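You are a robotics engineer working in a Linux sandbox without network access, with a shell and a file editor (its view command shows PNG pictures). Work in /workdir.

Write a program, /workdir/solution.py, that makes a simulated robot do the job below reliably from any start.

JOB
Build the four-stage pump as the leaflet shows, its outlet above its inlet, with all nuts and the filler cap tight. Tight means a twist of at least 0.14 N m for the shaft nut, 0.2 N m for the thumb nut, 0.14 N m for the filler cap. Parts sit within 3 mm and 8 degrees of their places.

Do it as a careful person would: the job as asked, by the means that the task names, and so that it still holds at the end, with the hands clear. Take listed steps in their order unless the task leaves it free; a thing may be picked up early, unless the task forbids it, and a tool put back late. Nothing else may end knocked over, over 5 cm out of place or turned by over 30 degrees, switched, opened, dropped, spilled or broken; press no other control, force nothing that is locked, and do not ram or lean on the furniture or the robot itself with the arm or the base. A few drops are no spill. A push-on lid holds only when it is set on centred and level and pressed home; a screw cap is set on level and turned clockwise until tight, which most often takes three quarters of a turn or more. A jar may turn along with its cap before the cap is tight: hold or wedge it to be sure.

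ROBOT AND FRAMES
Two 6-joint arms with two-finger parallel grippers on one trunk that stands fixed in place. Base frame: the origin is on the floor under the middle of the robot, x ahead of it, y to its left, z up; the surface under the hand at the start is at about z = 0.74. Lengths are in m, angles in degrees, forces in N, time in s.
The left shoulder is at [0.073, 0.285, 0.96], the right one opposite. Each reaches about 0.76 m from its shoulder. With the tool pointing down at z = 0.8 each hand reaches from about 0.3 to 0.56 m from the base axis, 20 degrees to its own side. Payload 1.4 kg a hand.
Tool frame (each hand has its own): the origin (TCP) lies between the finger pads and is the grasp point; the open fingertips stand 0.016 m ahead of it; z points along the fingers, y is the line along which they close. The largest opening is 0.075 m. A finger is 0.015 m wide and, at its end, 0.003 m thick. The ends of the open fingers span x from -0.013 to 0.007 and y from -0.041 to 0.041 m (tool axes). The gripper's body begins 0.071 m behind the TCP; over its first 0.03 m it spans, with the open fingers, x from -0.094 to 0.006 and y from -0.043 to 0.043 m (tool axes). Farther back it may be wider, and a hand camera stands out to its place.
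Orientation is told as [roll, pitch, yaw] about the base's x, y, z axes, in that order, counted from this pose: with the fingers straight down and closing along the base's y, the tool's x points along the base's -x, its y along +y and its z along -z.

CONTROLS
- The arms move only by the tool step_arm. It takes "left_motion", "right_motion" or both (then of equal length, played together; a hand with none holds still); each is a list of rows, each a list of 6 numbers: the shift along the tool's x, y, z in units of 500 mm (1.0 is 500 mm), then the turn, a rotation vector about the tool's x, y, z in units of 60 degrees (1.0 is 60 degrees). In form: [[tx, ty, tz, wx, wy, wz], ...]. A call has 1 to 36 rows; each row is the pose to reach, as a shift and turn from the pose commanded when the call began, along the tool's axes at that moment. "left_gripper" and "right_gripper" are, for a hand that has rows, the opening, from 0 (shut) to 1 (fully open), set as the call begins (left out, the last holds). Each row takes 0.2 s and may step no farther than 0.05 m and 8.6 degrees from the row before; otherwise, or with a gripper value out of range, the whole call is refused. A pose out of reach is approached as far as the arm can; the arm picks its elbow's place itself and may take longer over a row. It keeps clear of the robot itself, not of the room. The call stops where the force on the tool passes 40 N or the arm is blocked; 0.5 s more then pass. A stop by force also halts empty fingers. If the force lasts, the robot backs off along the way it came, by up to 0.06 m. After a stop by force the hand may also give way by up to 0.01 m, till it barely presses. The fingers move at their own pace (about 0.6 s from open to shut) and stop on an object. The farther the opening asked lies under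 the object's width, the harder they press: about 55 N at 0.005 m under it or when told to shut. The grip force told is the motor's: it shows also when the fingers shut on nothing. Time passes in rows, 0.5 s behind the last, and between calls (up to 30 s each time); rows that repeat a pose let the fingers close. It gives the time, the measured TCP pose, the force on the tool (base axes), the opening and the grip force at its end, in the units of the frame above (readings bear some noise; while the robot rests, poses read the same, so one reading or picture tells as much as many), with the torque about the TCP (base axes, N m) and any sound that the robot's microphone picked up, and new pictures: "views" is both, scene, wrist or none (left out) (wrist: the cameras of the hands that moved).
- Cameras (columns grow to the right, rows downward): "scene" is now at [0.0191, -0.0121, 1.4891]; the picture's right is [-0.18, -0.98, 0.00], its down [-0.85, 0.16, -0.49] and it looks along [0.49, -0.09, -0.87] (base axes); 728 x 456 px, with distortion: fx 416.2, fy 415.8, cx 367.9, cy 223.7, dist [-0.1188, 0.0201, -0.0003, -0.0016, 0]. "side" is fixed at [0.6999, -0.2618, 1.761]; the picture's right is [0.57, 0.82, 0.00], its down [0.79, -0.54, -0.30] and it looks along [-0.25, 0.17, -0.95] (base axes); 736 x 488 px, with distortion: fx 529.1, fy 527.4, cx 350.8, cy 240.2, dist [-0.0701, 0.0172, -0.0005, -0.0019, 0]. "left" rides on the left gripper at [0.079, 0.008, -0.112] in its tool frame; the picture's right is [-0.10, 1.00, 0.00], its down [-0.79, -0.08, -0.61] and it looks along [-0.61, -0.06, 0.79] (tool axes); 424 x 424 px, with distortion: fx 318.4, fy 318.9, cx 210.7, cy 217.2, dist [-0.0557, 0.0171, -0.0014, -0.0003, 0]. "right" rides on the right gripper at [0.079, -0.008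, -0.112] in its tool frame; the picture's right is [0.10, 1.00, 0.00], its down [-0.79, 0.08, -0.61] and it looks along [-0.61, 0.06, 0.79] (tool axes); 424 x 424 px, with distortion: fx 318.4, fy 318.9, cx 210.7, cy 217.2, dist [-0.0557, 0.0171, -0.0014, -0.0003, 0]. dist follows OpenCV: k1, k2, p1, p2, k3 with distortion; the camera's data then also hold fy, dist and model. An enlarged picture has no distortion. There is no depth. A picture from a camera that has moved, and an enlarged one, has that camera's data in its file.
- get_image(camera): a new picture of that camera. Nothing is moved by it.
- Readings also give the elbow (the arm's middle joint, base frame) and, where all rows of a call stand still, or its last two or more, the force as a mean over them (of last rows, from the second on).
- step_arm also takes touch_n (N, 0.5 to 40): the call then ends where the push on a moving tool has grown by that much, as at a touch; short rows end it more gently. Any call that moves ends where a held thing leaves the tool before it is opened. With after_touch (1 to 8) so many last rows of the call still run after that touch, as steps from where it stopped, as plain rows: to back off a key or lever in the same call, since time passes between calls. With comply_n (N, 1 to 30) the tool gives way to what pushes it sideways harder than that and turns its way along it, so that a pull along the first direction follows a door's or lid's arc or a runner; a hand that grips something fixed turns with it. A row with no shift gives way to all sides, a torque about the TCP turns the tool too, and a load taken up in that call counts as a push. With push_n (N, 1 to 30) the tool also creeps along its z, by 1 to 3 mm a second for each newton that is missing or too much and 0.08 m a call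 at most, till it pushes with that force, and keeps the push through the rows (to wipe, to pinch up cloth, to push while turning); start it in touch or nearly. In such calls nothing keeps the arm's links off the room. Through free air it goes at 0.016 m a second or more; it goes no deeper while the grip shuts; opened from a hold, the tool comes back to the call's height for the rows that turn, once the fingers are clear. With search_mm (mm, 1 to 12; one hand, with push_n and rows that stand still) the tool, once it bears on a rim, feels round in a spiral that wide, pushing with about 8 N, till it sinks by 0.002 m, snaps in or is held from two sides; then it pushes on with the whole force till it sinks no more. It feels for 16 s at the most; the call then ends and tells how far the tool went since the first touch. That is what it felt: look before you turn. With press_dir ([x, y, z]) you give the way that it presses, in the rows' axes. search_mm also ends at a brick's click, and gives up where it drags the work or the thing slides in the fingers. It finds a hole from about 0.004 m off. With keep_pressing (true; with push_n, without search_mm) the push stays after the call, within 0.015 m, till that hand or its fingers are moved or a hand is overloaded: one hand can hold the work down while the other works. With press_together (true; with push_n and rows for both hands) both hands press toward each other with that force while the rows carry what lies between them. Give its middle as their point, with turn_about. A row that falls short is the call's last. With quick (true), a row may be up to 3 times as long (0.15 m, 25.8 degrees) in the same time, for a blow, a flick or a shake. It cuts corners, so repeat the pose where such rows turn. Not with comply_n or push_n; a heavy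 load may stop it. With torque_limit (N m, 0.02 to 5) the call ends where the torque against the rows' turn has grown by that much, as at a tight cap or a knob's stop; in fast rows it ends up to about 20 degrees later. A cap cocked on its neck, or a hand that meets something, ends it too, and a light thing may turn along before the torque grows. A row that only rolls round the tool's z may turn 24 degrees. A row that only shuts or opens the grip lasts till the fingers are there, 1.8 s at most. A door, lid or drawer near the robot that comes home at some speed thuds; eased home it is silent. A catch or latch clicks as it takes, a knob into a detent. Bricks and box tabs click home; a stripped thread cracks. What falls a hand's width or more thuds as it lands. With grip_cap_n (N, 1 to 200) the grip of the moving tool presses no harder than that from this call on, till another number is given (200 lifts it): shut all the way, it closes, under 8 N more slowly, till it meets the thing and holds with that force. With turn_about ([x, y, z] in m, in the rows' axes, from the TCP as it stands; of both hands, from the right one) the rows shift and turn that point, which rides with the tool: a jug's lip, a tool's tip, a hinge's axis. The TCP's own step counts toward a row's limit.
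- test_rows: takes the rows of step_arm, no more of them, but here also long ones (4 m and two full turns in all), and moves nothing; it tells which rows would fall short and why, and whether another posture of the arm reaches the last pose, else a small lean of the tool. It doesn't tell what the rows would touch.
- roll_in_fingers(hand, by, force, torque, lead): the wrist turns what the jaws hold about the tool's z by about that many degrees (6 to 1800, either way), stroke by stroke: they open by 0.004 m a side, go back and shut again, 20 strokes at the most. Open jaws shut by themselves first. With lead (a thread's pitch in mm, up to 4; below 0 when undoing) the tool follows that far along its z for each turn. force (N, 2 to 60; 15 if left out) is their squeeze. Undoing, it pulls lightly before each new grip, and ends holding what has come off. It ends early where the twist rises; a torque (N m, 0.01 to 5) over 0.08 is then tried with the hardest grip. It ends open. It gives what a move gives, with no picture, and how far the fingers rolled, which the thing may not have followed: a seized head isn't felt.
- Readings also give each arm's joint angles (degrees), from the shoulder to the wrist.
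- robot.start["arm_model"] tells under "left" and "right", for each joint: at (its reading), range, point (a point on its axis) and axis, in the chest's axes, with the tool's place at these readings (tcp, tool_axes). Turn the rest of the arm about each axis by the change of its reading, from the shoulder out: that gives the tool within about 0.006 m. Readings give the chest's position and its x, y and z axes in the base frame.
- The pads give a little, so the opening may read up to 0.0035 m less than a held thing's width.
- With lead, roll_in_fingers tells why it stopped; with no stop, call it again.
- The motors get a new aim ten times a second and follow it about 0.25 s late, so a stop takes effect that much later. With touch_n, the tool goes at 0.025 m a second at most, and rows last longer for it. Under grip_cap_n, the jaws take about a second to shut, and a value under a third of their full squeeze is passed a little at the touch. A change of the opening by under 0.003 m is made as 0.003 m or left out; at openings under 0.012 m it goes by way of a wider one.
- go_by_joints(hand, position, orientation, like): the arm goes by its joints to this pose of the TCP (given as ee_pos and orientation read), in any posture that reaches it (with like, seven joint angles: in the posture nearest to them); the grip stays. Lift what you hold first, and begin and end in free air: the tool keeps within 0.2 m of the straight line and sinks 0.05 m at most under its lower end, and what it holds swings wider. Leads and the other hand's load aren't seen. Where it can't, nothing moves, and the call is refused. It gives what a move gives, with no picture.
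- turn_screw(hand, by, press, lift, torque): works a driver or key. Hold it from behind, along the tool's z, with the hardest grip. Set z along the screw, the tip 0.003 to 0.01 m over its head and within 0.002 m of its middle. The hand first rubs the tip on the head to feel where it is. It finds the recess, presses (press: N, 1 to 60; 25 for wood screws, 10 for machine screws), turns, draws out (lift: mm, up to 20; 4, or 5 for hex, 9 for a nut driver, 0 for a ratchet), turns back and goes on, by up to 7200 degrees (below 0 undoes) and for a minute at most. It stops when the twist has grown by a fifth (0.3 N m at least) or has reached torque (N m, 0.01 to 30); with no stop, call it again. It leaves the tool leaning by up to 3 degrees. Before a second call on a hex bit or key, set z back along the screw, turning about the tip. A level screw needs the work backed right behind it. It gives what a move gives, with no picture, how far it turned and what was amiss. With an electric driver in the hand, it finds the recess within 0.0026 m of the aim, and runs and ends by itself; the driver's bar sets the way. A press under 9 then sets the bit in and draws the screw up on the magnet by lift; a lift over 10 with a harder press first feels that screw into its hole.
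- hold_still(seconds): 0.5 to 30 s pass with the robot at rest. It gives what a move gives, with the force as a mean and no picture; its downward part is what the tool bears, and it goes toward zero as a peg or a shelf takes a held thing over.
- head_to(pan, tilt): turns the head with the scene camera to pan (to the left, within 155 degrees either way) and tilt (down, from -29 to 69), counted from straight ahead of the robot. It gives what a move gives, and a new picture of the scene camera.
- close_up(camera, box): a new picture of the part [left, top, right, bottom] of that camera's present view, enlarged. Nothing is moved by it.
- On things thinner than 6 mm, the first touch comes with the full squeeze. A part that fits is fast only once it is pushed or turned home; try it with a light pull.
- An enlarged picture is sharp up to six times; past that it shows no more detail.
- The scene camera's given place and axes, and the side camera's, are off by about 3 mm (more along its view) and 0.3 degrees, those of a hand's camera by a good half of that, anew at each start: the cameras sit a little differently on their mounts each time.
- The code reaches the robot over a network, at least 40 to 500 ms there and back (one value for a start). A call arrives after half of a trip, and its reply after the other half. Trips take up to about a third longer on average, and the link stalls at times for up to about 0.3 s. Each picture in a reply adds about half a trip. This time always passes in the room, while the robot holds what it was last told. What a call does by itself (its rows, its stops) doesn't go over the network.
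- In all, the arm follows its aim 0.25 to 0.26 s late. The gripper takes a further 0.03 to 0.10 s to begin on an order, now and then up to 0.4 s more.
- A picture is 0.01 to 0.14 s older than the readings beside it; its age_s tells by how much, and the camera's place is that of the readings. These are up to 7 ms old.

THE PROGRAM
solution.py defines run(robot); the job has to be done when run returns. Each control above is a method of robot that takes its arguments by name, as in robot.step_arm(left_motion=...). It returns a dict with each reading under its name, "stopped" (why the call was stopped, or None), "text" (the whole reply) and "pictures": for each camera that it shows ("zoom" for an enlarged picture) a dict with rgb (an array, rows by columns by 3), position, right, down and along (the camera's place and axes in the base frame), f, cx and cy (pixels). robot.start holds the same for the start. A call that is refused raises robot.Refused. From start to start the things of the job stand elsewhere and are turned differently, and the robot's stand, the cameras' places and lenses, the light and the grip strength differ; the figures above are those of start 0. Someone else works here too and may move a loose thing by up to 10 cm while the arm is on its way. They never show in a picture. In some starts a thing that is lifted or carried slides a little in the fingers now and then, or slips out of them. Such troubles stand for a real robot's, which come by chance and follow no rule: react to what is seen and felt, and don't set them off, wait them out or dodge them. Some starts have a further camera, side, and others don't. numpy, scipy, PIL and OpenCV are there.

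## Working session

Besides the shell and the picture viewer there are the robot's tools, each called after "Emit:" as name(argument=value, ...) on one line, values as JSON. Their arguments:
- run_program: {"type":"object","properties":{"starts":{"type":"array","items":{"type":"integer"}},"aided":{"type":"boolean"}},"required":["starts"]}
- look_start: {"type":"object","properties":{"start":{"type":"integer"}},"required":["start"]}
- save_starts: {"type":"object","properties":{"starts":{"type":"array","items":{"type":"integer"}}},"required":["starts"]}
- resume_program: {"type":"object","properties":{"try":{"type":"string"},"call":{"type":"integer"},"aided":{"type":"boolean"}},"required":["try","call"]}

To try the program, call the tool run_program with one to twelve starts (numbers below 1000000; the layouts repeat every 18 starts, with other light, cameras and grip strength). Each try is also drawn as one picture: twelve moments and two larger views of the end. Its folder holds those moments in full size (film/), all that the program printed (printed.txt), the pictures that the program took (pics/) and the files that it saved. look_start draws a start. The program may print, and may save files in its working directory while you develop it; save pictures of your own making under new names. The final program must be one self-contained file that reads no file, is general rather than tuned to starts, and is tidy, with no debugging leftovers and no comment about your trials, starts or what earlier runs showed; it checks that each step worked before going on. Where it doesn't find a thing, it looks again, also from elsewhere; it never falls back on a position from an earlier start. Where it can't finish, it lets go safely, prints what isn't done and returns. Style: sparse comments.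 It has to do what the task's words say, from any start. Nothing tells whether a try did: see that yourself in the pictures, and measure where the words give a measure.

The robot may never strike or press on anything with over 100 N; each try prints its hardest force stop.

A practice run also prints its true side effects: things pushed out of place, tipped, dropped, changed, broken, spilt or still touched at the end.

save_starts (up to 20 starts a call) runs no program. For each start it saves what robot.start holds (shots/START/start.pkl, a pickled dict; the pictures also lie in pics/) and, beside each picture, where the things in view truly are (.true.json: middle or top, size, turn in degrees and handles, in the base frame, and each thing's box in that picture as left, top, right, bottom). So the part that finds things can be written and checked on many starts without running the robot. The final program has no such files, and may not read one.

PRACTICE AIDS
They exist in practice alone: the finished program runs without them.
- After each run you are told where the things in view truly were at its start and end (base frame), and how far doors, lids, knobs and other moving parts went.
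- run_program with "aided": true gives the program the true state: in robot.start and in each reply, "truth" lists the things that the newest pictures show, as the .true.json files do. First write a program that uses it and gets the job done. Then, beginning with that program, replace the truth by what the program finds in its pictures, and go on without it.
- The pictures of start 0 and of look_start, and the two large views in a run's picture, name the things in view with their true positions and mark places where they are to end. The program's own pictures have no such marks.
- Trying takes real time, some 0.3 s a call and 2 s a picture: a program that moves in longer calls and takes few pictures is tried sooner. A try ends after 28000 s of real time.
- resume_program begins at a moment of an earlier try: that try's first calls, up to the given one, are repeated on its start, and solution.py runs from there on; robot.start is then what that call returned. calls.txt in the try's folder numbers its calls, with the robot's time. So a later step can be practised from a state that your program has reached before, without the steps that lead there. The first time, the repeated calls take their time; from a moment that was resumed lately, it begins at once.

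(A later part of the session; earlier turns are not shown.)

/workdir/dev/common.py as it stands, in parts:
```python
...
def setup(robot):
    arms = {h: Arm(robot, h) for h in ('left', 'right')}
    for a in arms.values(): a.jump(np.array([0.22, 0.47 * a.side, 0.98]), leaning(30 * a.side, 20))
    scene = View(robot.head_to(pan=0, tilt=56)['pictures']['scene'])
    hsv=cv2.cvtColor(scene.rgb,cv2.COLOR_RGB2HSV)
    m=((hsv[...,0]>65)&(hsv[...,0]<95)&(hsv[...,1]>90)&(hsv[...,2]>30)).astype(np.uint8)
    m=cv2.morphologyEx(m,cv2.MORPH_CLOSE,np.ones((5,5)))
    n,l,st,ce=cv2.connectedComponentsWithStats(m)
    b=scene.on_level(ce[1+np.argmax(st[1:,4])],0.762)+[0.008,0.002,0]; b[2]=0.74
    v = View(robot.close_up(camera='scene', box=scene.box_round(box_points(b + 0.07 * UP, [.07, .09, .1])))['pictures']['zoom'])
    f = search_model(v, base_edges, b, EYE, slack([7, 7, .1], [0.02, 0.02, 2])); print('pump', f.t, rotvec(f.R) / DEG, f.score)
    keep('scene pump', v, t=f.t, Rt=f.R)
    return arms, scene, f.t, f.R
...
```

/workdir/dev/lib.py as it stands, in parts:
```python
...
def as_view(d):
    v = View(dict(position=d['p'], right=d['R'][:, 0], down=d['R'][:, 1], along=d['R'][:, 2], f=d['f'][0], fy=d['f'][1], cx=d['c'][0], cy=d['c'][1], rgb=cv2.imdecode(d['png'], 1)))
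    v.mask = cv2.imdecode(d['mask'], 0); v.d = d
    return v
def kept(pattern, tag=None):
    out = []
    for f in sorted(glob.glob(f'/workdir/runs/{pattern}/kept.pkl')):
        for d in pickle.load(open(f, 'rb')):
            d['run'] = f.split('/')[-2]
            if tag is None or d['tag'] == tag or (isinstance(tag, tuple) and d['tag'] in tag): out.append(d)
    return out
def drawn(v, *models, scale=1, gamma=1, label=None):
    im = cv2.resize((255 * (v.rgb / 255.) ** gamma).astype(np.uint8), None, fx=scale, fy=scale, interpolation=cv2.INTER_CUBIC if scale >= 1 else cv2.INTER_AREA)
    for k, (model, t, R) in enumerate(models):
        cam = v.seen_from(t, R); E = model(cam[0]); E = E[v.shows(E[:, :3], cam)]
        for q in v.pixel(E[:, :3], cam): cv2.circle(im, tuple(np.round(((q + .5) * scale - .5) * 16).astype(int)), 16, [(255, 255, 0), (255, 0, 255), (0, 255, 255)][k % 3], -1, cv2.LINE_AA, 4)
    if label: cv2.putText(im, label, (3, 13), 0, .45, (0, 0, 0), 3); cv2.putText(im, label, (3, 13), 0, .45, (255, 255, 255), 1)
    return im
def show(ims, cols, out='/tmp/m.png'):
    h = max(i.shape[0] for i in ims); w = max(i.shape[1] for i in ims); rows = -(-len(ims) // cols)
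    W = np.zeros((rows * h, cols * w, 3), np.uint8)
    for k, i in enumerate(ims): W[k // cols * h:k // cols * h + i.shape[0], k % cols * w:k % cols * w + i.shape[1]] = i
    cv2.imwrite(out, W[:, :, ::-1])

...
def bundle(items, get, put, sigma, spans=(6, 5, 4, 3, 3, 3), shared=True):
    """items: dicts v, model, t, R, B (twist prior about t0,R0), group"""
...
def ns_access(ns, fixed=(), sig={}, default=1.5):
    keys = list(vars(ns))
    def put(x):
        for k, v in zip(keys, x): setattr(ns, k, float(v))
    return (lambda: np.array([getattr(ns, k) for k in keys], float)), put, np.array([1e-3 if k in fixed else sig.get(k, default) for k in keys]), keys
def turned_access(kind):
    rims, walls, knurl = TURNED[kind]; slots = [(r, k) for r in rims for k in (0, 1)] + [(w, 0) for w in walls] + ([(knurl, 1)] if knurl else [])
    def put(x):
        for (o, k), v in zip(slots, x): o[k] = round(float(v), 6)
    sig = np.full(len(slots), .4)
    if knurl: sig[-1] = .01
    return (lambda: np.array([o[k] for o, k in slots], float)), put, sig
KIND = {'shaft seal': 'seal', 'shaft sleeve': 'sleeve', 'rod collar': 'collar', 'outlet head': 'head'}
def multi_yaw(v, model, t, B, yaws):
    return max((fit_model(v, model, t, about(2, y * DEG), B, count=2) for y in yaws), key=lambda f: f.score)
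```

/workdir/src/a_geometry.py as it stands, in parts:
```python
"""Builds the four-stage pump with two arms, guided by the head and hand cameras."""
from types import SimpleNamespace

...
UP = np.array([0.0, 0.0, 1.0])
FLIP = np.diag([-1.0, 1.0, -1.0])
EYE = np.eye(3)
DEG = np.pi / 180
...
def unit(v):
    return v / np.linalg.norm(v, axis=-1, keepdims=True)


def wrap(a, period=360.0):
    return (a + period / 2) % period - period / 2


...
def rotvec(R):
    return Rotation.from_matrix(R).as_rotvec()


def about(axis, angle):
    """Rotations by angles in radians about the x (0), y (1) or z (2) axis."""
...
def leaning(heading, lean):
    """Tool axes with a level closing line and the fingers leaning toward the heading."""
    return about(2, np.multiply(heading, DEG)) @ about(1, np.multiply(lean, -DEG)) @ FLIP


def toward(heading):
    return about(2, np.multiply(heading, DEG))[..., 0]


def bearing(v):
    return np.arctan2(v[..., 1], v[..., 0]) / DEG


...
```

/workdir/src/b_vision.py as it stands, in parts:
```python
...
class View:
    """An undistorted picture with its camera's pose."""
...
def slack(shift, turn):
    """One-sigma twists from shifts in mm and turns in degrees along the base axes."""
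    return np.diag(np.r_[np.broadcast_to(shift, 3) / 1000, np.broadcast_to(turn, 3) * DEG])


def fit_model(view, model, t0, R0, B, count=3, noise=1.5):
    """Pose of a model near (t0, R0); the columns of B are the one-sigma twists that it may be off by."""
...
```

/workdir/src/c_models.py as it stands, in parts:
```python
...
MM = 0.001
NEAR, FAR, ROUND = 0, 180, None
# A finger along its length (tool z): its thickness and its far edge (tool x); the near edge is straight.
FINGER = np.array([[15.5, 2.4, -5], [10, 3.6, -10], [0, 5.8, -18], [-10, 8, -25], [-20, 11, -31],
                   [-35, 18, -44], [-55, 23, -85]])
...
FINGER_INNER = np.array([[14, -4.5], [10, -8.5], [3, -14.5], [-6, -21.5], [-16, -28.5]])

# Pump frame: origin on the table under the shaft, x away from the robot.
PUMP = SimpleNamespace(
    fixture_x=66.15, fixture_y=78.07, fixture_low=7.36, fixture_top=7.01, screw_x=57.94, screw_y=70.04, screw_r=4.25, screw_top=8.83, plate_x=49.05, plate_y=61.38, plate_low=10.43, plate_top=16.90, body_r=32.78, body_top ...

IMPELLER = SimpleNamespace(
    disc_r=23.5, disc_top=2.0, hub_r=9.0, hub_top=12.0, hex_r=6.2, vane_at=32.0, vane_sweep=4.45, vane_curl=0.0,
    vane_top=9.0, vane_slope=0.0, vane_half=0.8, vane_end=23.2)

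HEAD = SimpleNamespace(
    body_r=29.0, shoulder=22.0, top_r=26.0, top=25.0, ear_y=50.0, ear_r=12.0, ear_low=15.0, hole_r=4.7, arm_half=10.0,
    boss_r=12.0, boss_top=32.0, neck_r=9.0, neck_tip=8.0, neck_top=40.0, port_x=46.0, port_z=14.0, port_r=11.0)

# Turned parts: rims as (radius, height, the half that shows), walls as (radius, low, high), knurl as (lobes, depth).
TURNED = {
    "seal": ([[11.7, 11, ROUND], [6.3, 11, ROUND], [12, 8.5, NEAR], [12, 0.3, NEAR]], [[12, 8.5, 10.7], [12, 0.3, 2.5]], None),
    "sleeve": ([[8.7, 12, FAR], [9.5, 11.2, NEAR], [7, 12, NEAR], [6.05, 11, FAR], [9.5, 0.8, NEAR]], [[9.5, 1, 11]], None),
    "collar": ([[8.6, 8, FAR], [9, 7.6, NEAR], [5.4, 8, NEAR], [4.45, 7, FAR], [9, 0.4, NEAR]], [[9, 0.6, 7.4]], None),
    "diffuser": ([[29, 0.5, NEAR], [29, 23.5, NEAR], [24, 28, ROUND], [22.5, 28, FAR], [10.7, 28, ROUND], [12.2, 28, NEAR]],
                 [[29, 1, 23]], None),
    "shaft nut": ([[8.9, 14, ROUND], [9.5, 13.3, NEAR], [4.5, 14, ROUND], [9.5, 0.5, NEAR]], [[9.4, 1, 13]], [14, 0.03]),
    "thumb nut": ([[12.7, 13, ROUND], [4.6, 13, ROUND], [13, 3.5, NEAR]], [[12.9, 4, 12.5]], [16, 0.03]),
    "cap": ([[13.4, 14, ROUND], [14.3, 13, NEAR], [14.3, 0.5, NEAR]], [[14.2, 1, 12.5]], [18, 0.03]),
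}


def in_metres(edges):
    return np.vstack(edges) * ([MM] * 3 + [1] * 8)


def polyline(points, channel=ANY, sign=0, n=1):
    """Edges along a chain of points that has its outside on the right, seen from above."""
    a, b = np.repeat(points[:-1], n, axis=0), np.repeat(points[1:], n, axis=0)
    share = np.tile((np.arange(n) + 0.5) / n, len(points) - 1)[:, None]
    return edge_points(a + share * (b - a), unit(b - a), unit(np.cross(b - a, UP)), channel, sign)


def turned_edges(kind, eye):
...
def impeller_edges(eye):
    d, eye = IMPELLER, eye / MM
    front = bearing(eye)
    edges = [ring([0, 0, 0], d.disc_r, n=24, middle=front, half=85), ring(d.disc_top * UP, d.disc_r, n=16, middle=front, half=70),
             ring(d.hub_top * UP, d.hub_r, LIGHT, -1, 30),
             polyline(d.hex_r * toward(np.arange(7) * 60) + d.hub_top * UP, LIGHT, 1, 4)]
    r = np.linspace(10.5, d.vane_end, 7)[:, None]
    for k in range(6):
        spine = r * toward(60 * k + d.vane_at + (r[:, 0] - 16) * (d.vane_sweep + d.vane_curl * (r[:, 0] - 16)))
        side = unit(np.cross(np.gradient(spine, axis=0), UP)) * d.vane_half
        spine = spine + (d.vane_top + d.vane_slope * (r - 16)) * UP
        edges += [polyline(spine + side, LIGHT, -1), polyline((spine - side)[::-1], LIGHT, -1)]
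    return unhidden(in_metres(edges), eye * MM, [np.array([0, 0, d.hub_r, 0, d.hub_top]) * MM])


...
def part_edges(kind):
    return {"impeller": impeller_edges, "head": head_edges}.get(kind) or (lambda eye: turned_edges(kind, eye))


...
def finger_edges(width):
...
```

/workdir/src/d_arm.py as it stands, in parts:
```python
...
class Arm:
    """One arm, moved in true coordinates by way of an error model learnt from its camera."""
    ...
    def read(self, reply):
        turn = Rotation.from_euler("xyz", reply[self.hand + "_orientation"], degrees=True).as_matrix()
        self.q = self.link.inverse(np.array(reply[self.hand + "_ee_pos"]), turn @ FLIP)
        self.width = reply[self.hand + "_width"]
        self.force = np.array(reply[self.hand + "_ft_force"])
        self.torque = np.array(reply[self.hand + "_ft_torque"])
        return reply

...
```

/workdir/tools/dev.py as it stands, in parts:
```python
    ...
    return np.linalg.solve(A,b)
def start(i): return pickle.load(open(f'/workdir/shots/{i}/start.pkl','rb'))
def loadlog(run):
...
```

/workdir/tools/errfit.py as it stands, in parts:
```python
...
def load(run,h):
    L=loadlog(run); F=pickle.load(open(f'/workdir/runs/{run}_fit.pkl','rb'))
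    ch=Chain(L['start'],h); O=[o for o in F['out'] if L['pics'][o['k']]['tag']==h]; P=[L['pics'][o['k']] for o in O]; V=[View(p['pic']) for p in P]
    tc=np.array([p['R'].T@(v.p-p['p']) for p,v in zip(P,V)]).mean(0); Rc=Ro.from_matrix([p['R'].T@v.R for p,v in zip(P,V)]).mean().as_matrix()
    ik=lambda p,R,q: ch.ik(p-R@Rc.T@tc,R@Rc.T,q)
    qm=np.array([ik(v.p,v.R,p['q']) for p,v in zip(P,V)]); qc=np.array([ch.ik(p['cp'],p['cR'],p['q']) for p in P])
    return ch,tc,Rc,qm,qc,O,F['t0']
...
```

```bash
cd /workdir; cat > /tmp/t.py <<'EOF'
exec(open('/workdir/dev/lib.py').read())
items=[]
for d in kept('010*',('calib','near','tip','scene pump')):
    v=as_view(d); t=d['t']
    f=fit_model(v,base_edges,t,d['Rt'],slack(1.5,.2))
    if f.score>.4: items.append(dict(v=v,model=base_edges,t=f.t,R=f.R,t0=t,R0=d['Rt'],B=slack(2,.3)))
print(len(items))
get,put,sig,keys=ns_access(PUMP,fixed=('rod_y','plate_top'))
x,s=bundle(items,get,put,sig,spans=(5,4,3))
print(', '.join('%s=%.2f'%(k,a) for k,a in zip(keys,x)))
del items
for tag in ('shaft seal','shaft sleeve','rod collar','diffuser','shaft nut','thumb nut','cap','impeller','outlet head'):
    kind=KIND.get(tag,tag); model=part_edges(kind); items=[]
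    for d in kept('010*',tag):
        v=as_view(d)
        yaws={'impeller':d['yaw']+np.array([-3,27]),'head':[d['yaw']+90]}.get(kind,[0,8,16] if 'nut' in kind or kind=='cap' else [0])
        f=multi_yaw(v,model,d['t'],slack([3,3,2],[.4,.4,5]),yaws)
        if f.score>.35: items.append(dict(v=v,model=model,t=f.t,R=f.R,t0=d['t'],R0=about(2,rotvec(f.R)[2]),B=slack([30,30,20],[.25,.25,5]),d=d))
        else: print('bad',f.score)
    if kind in TURNED:
        get,put,sig=turned_access(kind); n=2*len(TURNED[kind][0])
        sig[1 if kind!='diffuser' else 5]=1e-3
        if kind in('seal','sleeve','collar','diffuser'): sig[n]=1e-3
        elif kind=='shaft nut': sig[2]=1e-3
        else: sig[0]=1e-3
        x,s=bundle(items,get,put,sig,spans=(5,4,3,3)[:]); print(kind,len(items),[[[None if a is None else round(a,2) for a in r] for r in g] for g in TURNED[kind][:2]],TURNED[kind][2])
    else:
        get,put,sig,keys=ns_access(IMPELLER,fixed=('disc_r','hub_top'),sig=dict(vane_at=4,vane_sweep=.5,vane_curl=.05,vane_slope=.1,vane_half=.2)) if kind=='impeller' else ns_access(HEAD,fixed=('ear_y','neck_top'))
        x,s=bundle(items,get,put,sig,spans=(6,5,4,3,3)); print(', '.join('%s=%.3f'%(k,a) for k,a in zip(keys,x)))
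        print('yaw',[round(float(wrap(rotvec(it['R'])[2]/DEG-it['d']['yaw'],60 if kind=='impeller' else 360)),1) for it in items])
    dz=np.array([(it['t']-it['t0'])[2]*1e3 for it in items]); dist=np.array([(it['v'].p-it['t'])[2] for it in items])
    print('   dz %.2f sd %.2f; slope per 100mm %.2f'%(dz.mean(),dz.std(),np.polyfit(dist,dz,1)[0]/10))
EOF
python3 /tmp/t.py | grep -v 'span [654]'
```

```text
132
  span 3 median 0.21 within 1px 0.91
fixture_x=66.08, fixture_y=78.08, fixture_low=7.73, fixture_top=7.03, screw_x=57.98, screw_y=70.04, screw_r=4.25, screw_top=8.82, plate_x=49.04, plate_y=61.37, plate_low=10.41, plate_top=16.90, body_r=32.80, body_top=51.96, ring_outer=24.42, ring_low=53.15, ring_inner=20.68, ring_top=56.56, inlet_x=49.43, inlet_z=33.16, inlet_r=10.79, rod_y=50.00, rod_r=3.75, rod_thread=177.73, rod_top=196.23, thread_r=3.72, tip_r=2.60, hex_r=5.72, hex_top=135.00, shaft_thread=142.05, shaft_top=153.46
  span 3 median 0.22 within 1px 0.83
  span 3 median 0.21 within 1px 0.83
seal 20 [[[11.72, 11.0, None], [6.3, 11.01, None], [12.04, 8.27, 0], [11.96, 0.1, 0]], [[12.0, 8.5, 10.7], [12.01, 0.3, 2.5]]] None
   dz -1.19 sd 0.71; slope per 100mm 1.16
  span 3 median 0.18 within 1px 0.94
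  span 3 median 0.17 within 1px 0.94
sleeve 20 [[[9.06, 12.0, 180], [9.61, 11.59, 0], [7.02, 12.24, 0], [6.1, 11.11, 180], [9.58, 0.62, 0]], [[9.5, 1, 11]]] None
   dz -2.28 sd 0.79; slope per 100mm 0.35
  span 3 median 0.13 within 1px 0.95
  span 3 median 0.12 within 1px 0.95
collar 20 [[[8.88, 8.0, 180], [9.08, 7.99, 0], [5.28, 8.28, 0], [4.46, 7.3, 180], [9.01, 0.42, 0]], [[9.0, 0.6, 7.4]]] None
   dz -1.95 sd 0.83; slope per 100mm 1.13
  span 3 median 0.25 within 1px 0.80
  span 3 median 0.22 within 1px 0.86
diffuser 20 [[[29.02, 0.23, 0], [29.07, 23.62, 0], [23.46, 28.0, None], [21.73, 28.34, 180], [10.4, 28.05, None], [12.09, 28.03, 0]], [[29.0, 1, 23]]] None
   dz -0.57 sd 1.42; slope per 100mm 0.69
  span 3 median 0.27 within 1px 0.87
  span 3 median 0.24 within 1px 0.87
shaft nut 20 [[[8.66, 14.0, None], [9.5, 13.23, 0], [4.43, 14.01, None], [9.5, 0.63, 0]], [[9.37, 1, 13]]] [14, 0.028904]
   dz 1.05 sd 1.62; slope per 100mm 3.75
  span 3 median 0.57 within 1px 0.64
  span 3 median 0.50 within 1px 0.66
thumb nut 20 [[[12.7, 13.0, None], [4.56, 13.07, None], [12.94, 3.35, 0]], [[12.83, 4, 12.5]]] [16, 0.030587]
   dz -0.60 sd 1.02; slope per 100mm 1.80
  span 3 median 0.28 within 1px 0.88
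  span 3 median 0.25 within 1px 0.91
cap 20 [[[13.4, 14.0, None], [14.69, 12.84, 0], [14.7, 0.2, 0]], [[14.57, 1, 12.5]]] [18, 0.034207]
   dz -2.31 sd 1.16; slope per 100mm -0.10
  span 3 median 0.47 within 1px 0.76
  span 3 median 0.47 within 1px 0.75
disc_r=23.500, disc_top=2.255, hub_r=9.089, hub_top=12.000, hex_r=6.080, vane_at=29.892, vane_sweep=4.162, vane_curl=-0.017, vane_top=9.095, vane_slope=0.000, vane_half=0.915, vane_end=22.273
yaw [-0.4, -0.2, -0.6, -1.0, -0.5, -0.4, -0.7, -0.1, -0.2, 0.1, -0.4, -0.8, -0.8, -0.6, -0.9, -1.5, 0.4, 0.2]
   dz -0.88 sd 1.25; slope per 100mm -0.47
  span 3 median 0.28 within 1px 0.87
  span 3 median 0.27 within 1px 0.86
body_r=28.668, shoulder=22.000, top_r=25.952, top=23.643, ear_y=50.000, ear_r=11.813, ear_low=14.166, hole_r=4.403, arm_half=9.882, boss_r=12.280, boss_top=32.302, neck_r=8.949, neck_tip=7.883, neck_top=40.000, port_x=45.986, port_z=13.189, port_r=10.339
yaw [89.8, 89.7, 90.0, 89.4, 89.2, 89.1, 89.1, 89.1, 89.9, 90.0, 90.1, 90.0]
   dz -0.93 sd 1.09; slope per 100mm 1.41
```

```bash
cd /workdir; python3 - <<'EOF'
s=open('src/c_models.py').read()
i=s.index('PUMP = SimpleNamespace('); j=s.index('def in_metres')
s=s[:i]+'''PUMP = SimpleNamespace(
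    fixture_x=66.1, fixture_y=78.1, fixture_low=8.6, fixture_top=8.0, screw_x=58.0, screw_y=70.0, screw_r=4.25,
    screw_top=9.8, plate_x=49.05, plate_y=61.4, plate_low=11.4, plate_top=17.9, body_r=32.8, body_top=53.0,
    ring_outer=24.4, ring_low=54.15, ring_inner=20.7, ring_top=57.55, inlet_x=49.4, inlet_z=34.15, inlet_r=10.8,
    rod_y=50.0, rod_r=3.75, rod_thread=178.7, rod_top=197.2, thread_r=3.72, tip_r=2.6, hex_r=5.72, hex_top=136.0,
    shaft_thread=143.05, shaft_top=154.45)

IMPELLER = SimpleNamespace(
    disc_r=23.5, disc_top=2.25, hub_r=9.1, hub_top=12.0, hex_r=6.1, vane_at=29.4, vane_sweep=4.16, vane_curl=-0.017,
    vane_top=9.1, vane_half=0.9, vane_end=22.3)

HEAD = SimpleNamespace(
    body_r=28.7, shoulder=21.0, top_r=25.95, top=23.65, ear_y=50.0, ear_r=11.8, ear_low=14.15, hole_r=4.4,
    arm_half=9.9, boss_r=12.3, boss_top=32.3, neck_r=8.95, neck_tip=7.9, neck_top=40.0, port_x=46.0, port_z=13.2,
    port_r=10.35)

# Turned parts: rims as (radius, height, the half that shows), walls as (radius, low, high), knurl as (lobes, depth).
TURNED = {
    "seal": ([[11.72, 11, ROUND], [6.3, 11, ROUND], [12.04, 8.27, NEAR], [11.96, 0.1, NEAR]],
             [[12, 8.5, 10.7], [12, 0.3, 2.5]], None),
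    "sleeve": ([[9.06, 11.8, FAR], [9.61, 11.39, NEAR], [7.02, 12.04, NEAR], [6.1, 10.91, FAR], [9.58, 0.42, NEAR]],
               [[9.5, 1, 11]], None),
    "collar": ([[8.88, 7.8, FAR], [9.08, 7.79, NEAR], [5.28, 8.08, NEAR], [4.46, 7.1, FAR], [9.01, 0.22, NEAR]],
               [[9, 0.6, 7.4]], None),
    "diffuser": ([[29.02, 0.23, NEAR], [29.07, 23.62, NEAR], [23.46, 28, ROUND], [21.73, 28.3, FAR],
                  [10.4, 28.05, ROUND], [12.09, 28.03, NEAR]], [[29, 1, 23]], None),
    "shaft nut": ([[8.88, 14, ROUND], [9.74, 13.21, NEAR], [4.54, 14, ROUND], [9.74, 0.3, NEAR]],
                  [[9.6, 1, 13]], [14, 0.029]),
    "thumb nut": ([[12.85, 13, FAR], [13.1, 12.7, NEAR], [4.6, 13.07, ROUND], [13.1, 3.25, NEAR]],
                  [[12.98, 4, 12.5]], [16, 0.031]),
    "cap": ([[13.31, 14, ROUND], [14.59, 12.85, NEAR], [14.6, 0.3, NEAR]], [[14.47, 1, 12.5]], [18, 0.034]),
}


'''+s[j:]
s=s.replace('(d.vane_top + d.vane_slope * (r - 16)) * UP','d.vane_top * UP')
open('src/c_models.py','w').write(s)
EOF
cat > /tmp/t.py <<'EOF'
exec(open('/workdir/dev/lib.py').read())
items=[]; model=lambda eye: finger_edges(.075)(eye)
seen=set()
for d in kept('010*','fingers'):
    if (d['run'],d['hand']) in seen: continue
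    seen.add((d['run'],d['hand']))
    v=as_view(d); v.mask[:]=0; p,R=d['tool']; f=fit_model(v,model,p,R,slack(2,.17))
    items.append(dict(v=v,model=model,t=f.t,R=f.R,t0=p,R0=R,B=slack(1.3,.17),s=f.score))
for i in range(18):
    s=pickle.load(open(f'/workdir/shots/{i}/start.pkl','rb'))
    for h in ('left','right'):
        v=View(s['pictures'][h]); p=np.array(s[h+'_ee_pos']); R=Rotation.from_euler('xyz',s[h+'_orientation'],degrees=True).as_matrix()@FLIP
        f=fit_model(v,model,p,R,slack(2,.17))
        if f.score>.4: items.append(dict(v=v,model=model,t=f.t,R=f.R,t0=p,R0=R,B=slack(1.3,.17),s=f.score))
print(len(items))
get=lambda: np.r_[FINGER[:6,1],FINGER[0,0],FINGER_INNER[:,1]]
def put(x): FINGER[:6,1]=x[:6]; FINGER[0,0]=x[6]; FINGER_INNER[:,1]=x[7:]
x,s=bundle(items,get,put,np.full(12,1.5)); print(x.round(2),s.round(2))
S=np.array([np.r_[it['R0'].T@(it['t']-it['t0'])*1e3,rotvec(it['R0'].T@it['R'])/DEG] for it in items]); print(S.mean(0),S.std(0))
for d in kept('010_start[04]','fingers'):
    v=as_view(d); v.mask[:]=0; p,R=d['tool']; f=fit_model(v,model,p,R,slack(2,.17)); print(d['run'],d['hand'],'%.2f'%f.score,R.T@(f.t-p)*1e3)
for d in kept('010_start[0]','calib'):
    v=as_view(d); v.mask[:]=0; p,R=d['tool']
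show([drawn(it['v'],(model,it['t'],it['R']),scale=1.4,gamma=.6) for it in items[:3]],3)
EOF
python3 /tmp/t.py
```

```text
46
  span 6 median 0.28 within 1px 0.90
  span 5 median 0.11 within 1px 0.97
  span 4 median 0.10 within 1px 0.97
  span 3 median 0.10 within 1px 0.97
  span 3 median 0.10 within 1px 0.97
  span 3 median 0.10 within 1px 0.97
[  2.63   3.64   5.42   7.11  10.96  17.36  15.19  -6.2   -9.75 -16.21 -22.33 -28.63] [0.07 0.1  0.09 0.1  0.14 0.14 0.22 0.27 0.25 0.22 0.2  0.24]
[ 0.1871 -0.2005 -0.2718  0.0195  0.0011 -0.0013] [1.7789 1.4596 1.5584 0.0561 0.0332 0.0425]
010_start0 left 0.61 [-5.3307 -0.4386  1.5069]
010_start0 left 0.91 [-5.0418 -0.3195  1.1936]
010_start0 right 0.90 [ 0.394  -0.5465 -1.5075]
010_start0 right 0.87 [ 0.3754 -0.5407 -1.4657]
010_start0 right 0.84 [ 0.3597 -0.5548 -1.4521]
010_start0 right 0.87 [ 0.3715 -0.5449 -1.4844]
010_start0 right 0.88 [ 0.3958 -0.5473 -1.5465]
010_start0 right 0.89 [ 0.3819 -0.5483 -1.5038]
010_start0 right 0.88 [ 0.392  -0.5392 -1.5106]
010_start4 left 0.82 [-1.4975 -0.9578  2.2711]
010_start4 left 0.74 [-1.4139 -0.9642  2.2178]
010_start4 right 0.88 [ 0.6429 -0.4435  2.8787]
010_start4 right 0.90 [ 0.6488 -0.4518  2.8269]
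010_start4 right 0.82 [ 0.6182 -0.4557  2.921 ]
010_start4 right 0.86 [ 0.6458 -0.4415  2.8486]
010_start4 right 0.90 [ 0.6462 -0.4419  2.8445]
010_start4 right 0.84 [ 0.5573 -0.4914  2.7992]
```

View /tmp/m.png

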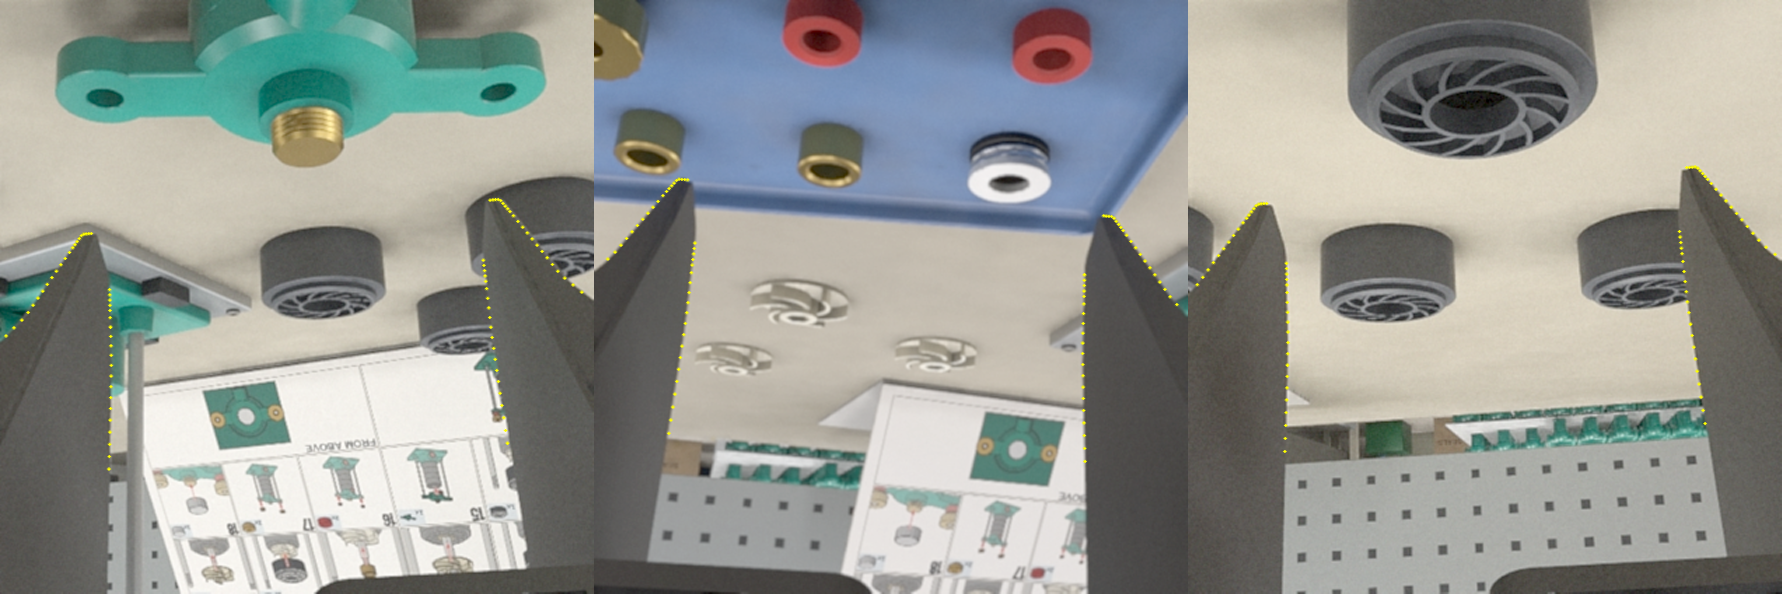

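```bash
cd /workdir; python3 - <<'EOF'
s=open('src/c_models.py').read()
i=s.index('FINGER = np.array'); j=s.index('# Pump frame')
s=s[:i]+'''FINGER = np.array([[15.2, 2.63, -6], [10, 3.64, -10], [0, 5.42, -18], [-10, 7.11, -25], [-20, 10.96, -32],
                   [-35, 17.36, -50], [-55, 23, -85]])
FINGER_NEAR = 6.0
FINGER_INNER = np.array([[14, -6.2], [10, -9.75], [3, -16.2], [-6, -22.3], [-16, -28.6]])

'''+s[j:]
s+='''

@lru_cache(maxsize=None)
def hand_balls(width_mm):
    """Balls (x, y, z, radius) that fill the hand; the fingers' come first."""
    balls = []
    for z in (13, 7, 0, -8, -17, -28, -40, -50):
        thick, far = (np.interp(-z, -FINGER[:, 0], FINGER[:, k]) for k in (1, 2))
        r = thick / 2
        for x in np.linspace(FINGER_NEAR - r, far + r, 4):
            balls += [[x, s * (width_mm / 2 + r), z, r] for s in (-1, 1)]
    balls += [[x, y, -70, 11] for x in np.linspace(-83, -5, 6) for y in np.linspace(-33, 33, 5)]
    balls += [[-44, 0, z, 33] for z in (-100, -125, -150)] + [[-44, 0, -175, 45], [-80, 0, -88, 17]]
    balls += [[x, 0, -112, 9] for x in (-5, 10, 25, 40, 55)] + [[86, y, -120, 14] for y in (-8, 8)]
    return np.array(balls) * MM


FINGER_BALLS = 64
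'''
open('src/c_models.py','w').write(s)
s=open('src/a_geometry.py').read()
s=s.replace('from types import','from functools import lru_cache\nfrom types import')
open('src/a_geometry.py','w').write(s)
EOF
cat > src/e_bench.py <<'EOF'


# ---------------------------------------------------------------- what stands where

def kind(radius, height, waist, tips, period=360.0):
    """A part's size, the radius where it is gripped, the fingertips' height there, and its symmetry."""
    return SimpleNamespace(radius=radius * MM, height=height * MM, waist=waist * MM, tips=tips * MM, period=period)


KINDS = {
    "seal": kind(12, 11, 12, 2), "sleeve": kind(9.5, 12, 9.5, 2.5), "collar": kind(9, 8, 9, 1.5),
    "impeller": kind(23.5, 12, 23.5, 1.5, 60), "diffuser": kind(29, 28, 29, 10), "head": kind(29, 40, 12.3, 25.5),
    "shaft nut": kind(9.7, 14, 9.7, 3, 360 / 14), "thumb nut": kind(13, 13, 13, 3, 360 / 16),
    "cap": kind(14.6, 14, 14.6, 3, 360 / 18),
}
CORNER = np.array([0.004, 0.0, 0.0155])
GAP = 0.006


class Part:
    def __init__(self, name, t, R=EYE):
        self.name, self.t, self.R = name, np.array(t, float), R

    @property
    def size(self):
        return KINDS[self.name]

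    @property
    def yaw(self):
        return bearing(self.R[:, 0])

    def outline(self, margin=0.0):
        """Points round the part, for framing a picture."""
        r = self.size.radius
        flat = [r * toward(a) for a in range(0, 360, 45)]
        if self.name == "head":
            flat += [np.array(v) * MM for v in ([-47, 0, 0], [0, 63, 0], [0, -63, 0])]
        flat = np.array(flat) + margin * unit(np.array(flat))
        return self.t + np.vstack([flat - margin / 2 * UP, flat + (self.size.height + margin / 2) * UP]) @ self.R.T

    def blocks(self):
        """Upright rounded boxes: x, y, half length, half width, yaw, rounding, top."""
        x, y, z = self.t
        if self.name != "head":
            return [[x, y, 0, 0, 0, self.size.radius, z + self.size.height]]
        port = self.t - 0.03 * self.R[:, 0]
        top = z + HEAD.top * MM
        return [[x, y, 0, 0, 0, 0.029, top], [x, y, 0, 0.05, self.yaw, 0.012, top], [x, y, 0, 0, 0, 0.0123, z + 0.04],
                [port[0], port[1], 0.016, 0.011, self.yaw, 0, top]]


def grasp_pose(name, t, heading, lean):
    """The tool's pose with its fingertips beside a part that stands at t."""
    R = leaning(heading, lean)
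    return t + KINDS[name].tips * UP - 0.001 * toward(heading) - R @ CORNER, R


def gaps(points, radii, blocks):
    """Least distance from each ball to the blocks."""
    x, y, long, wide, yaw, rounding, top = np.asarray(blocks, np.float32).T
    points = points.astype(np.float32)
    dx, dy, above = points[..., :1] - x, points[..., 1:2] - y, points[..., 2:] - top
    c, s = np.cos(yaw * np.float32(DEG)), np.sin(yaw * np.float32(DEG))
    beside = np.hypot((np.abs(dx * c + dy * s) - long).clip(min=0), (np.abs(dy * c - dx * s) - wide).clip(min=0)) - rounding
    outside = np.hypot(beside.clip(min=0), above.clip(min=0))
    return (outside + np.maximum(beside, above).clip(max=0)).min(-1) - radii


class Bench:
    """The pump, the loose parts and the tray."""

    def __init__(self, t, R):
        self.t, self.R = t, R
        self.level = t[2]
        self.loose, self.built, self.tray = [], [], []

    def at(self, y, z):
        return self.t + self.R @ [0, y, z]

    def blocks(self, without=None):
        d, yaw = PUMP, bearing(self.R[:, 0])
        pump = [[0, 0, d.fixture_x, d.fixture_y, 0, 22], [0, 0, 0, 0, d.body_r, d.ring_top], [-30, 0, 20, 13, 0, 48],
                [0, 0, 0, 0, d.hex_r, d.shaft_top]] + [[0, s * d.rod_y, 0, 0, 4, d.rod_top] for s in (-1, 1)]
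        blocks = [[*(self.t + self.R @ [x, y, 0])[:2], long, wide, yaw, r, self.level + top]
                  for x, y, long, wide, r, top in np.array(pump) * MM]
        return blocks + [b for part in self.loose + self.built if part is not without for b in part.blocks()]

    def clearance(self, p, R, width, without=None, load=None):
        """Least gap round the hand; the fingers may come close to the table and the tray."""
        balls = hand_balls(round(width / MM))
        if load is not None:
            balls = np.vstack([balls, load])
        points = p[..., None, :] + balls[:, :3] @ np.swapaxes(R, -1, -2)
        low, high = points.reshape(-1, 3).min(0) - 0.07, points.reshape(-1, 3).max(0) + 0.07
        blocks = [b for b in self.blocks(without) if b[6] > low[2] and (np.array(b[:2]) > low[:2] - 0.08).all()
                  and (np.array(b[:2]) < high[:2] + 0.08).all()]
        floor = self.tray + [[0, 0, 9, 9, 0, 0, self.level]]
        least = gaps(points[..., FINGER_BALLS:, :], balls[FINGER_BALLS:, 3], floor).min(-1)
        return np.minimum(least, gaps(points, balls[:, 3], blocks).min(-1)) if blocks else least

    def strain(self, arm, p, R, width, without=None, load=None, least=0.003):
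        """Cost of poses from their nearness to joint limits and to things; infinite where they can't be had."""
        margin = arm.margin(p, R)
        cost = np.full(margin.shape, np.inf)
        ok = margin > 1.0
        if ok.any():
            gap = self.clearance(np.broadcast_to(p, ok.shape + (3,))[ok], R[ok], width, without, load)
            cost[ok] = np.where(gap > least, 3 * np.exp(-margin[ok] / 3) + 6 * np.exp(-np.abs(gap) / 0.005), np.inf)
        return cost
EOF
cat > /tmp/t.py <<'EOF'
exec(open('/workdir/dev/lib.py').read())
import json
PUMPS={0:(0.495,-0.05),1:(.495,0),11:(.495,0),6:(.495,.05),15:(.495,.05),2:(.495,.05),13:(.495,.05),4:(.495,.1),10:(.495,.1),12:(.495,.1),3:(.495,.1),5:(.495,.15),16:(.495,.15),7:(.395,.15),14:(.545,0),9:(.545,.05),8:(.595,.05),17:(.595,.1)}
def layout(i):
    s=pickle.load(open(f'/workdir/shots/{i}/start.pkl','rb')); th=json.load(open(f'/workdir/shots/{i}/pics/000_scene.true.json'))['things']
    b=Bench(np.r_[PUMPS[i],.74],EYE)
    for x in th: b.loose.append(Part(KIND.get(x['name'],x['name']),x['centre'][:2]+[x['foot_top_z'][0]],about(2,(x['yaw']+90*(x['name']=='outlet head'))*DEG)))
    g=lambda n:[p.t for p in b.loose if p.name==n]; d=(g('shaft nut')[0]-g('seal')[0])/4; c=g('collar')[0]
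    b.loose+=[Part('thumb nut',c+2*d),Part('thumb nut',c+3*d),Part('cap',c+4*d)]
    m=(c+g('shaft nut')[0])/2; b.tray=[[m[0],m[1],.14,.06,bearing(d),0,.752]]
    return s,b
if __name__=='__main__':
  for i in range(18):
    s,b=layout(i); R=type('R',(),dict(start=s)); arms=[Arm(R,h) for h in('left','right')]; out=[]
    for off in (0,-4):
      row=[]
      for a in arms: a.errors[3]=off*DEG; a.errors[10]=off*.0033
      for p in b.loose:
        best=99
        for a in arms:
            H,L=np.meshgrid(bearing(p.t-a.link.base)+np.arange(-60,61,5),np.arange(20,62,2.)); P,Rr=grasp_pose(p.name,p.t,H,L)
            c=b.strain(a,P,Rr,2*(p.size.waist+GAP),p)+b.strain(a,P+.03*UP,Rr,2*(p.size.waist+GAP),p)
            if np.isfinite(c).any(): best=min(best,L[np.isfinite(c)].min())
        if best>44: row.append('%s %.3f:%d'%(p.name[:4],min(np.hypot(*(p.t-a.link.base)[:2]) for a in arms),best))
      out.append(', '.join(row))
    print(i,' || '.join(out))
EOF
time python3 /tmp/t.py; sed -n '/^import json/,/return s,b/p' /tmp/t.py >> dev/lib.py
```

```text
0  || 
1  || 
2 diff 0.690:48 || diff 0.690:52
3  || 
4  || 
5  || 
6  || 
7  || 
8  || impe 0.677:48
9 diff 0.701:50 || impe 0.647:99, diff 0.701:54
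10  || 
11  || 
12  || 
13  || 
14 impe 0.684:46 || impe 0.684:50, impe 0.667:46, diff 0.671:46
15  || 
16  || 
17 impe 0.709:99 || impe 0.709:99
real	0m53.337s
user	0m47.973s
sys	0m5.179s
```

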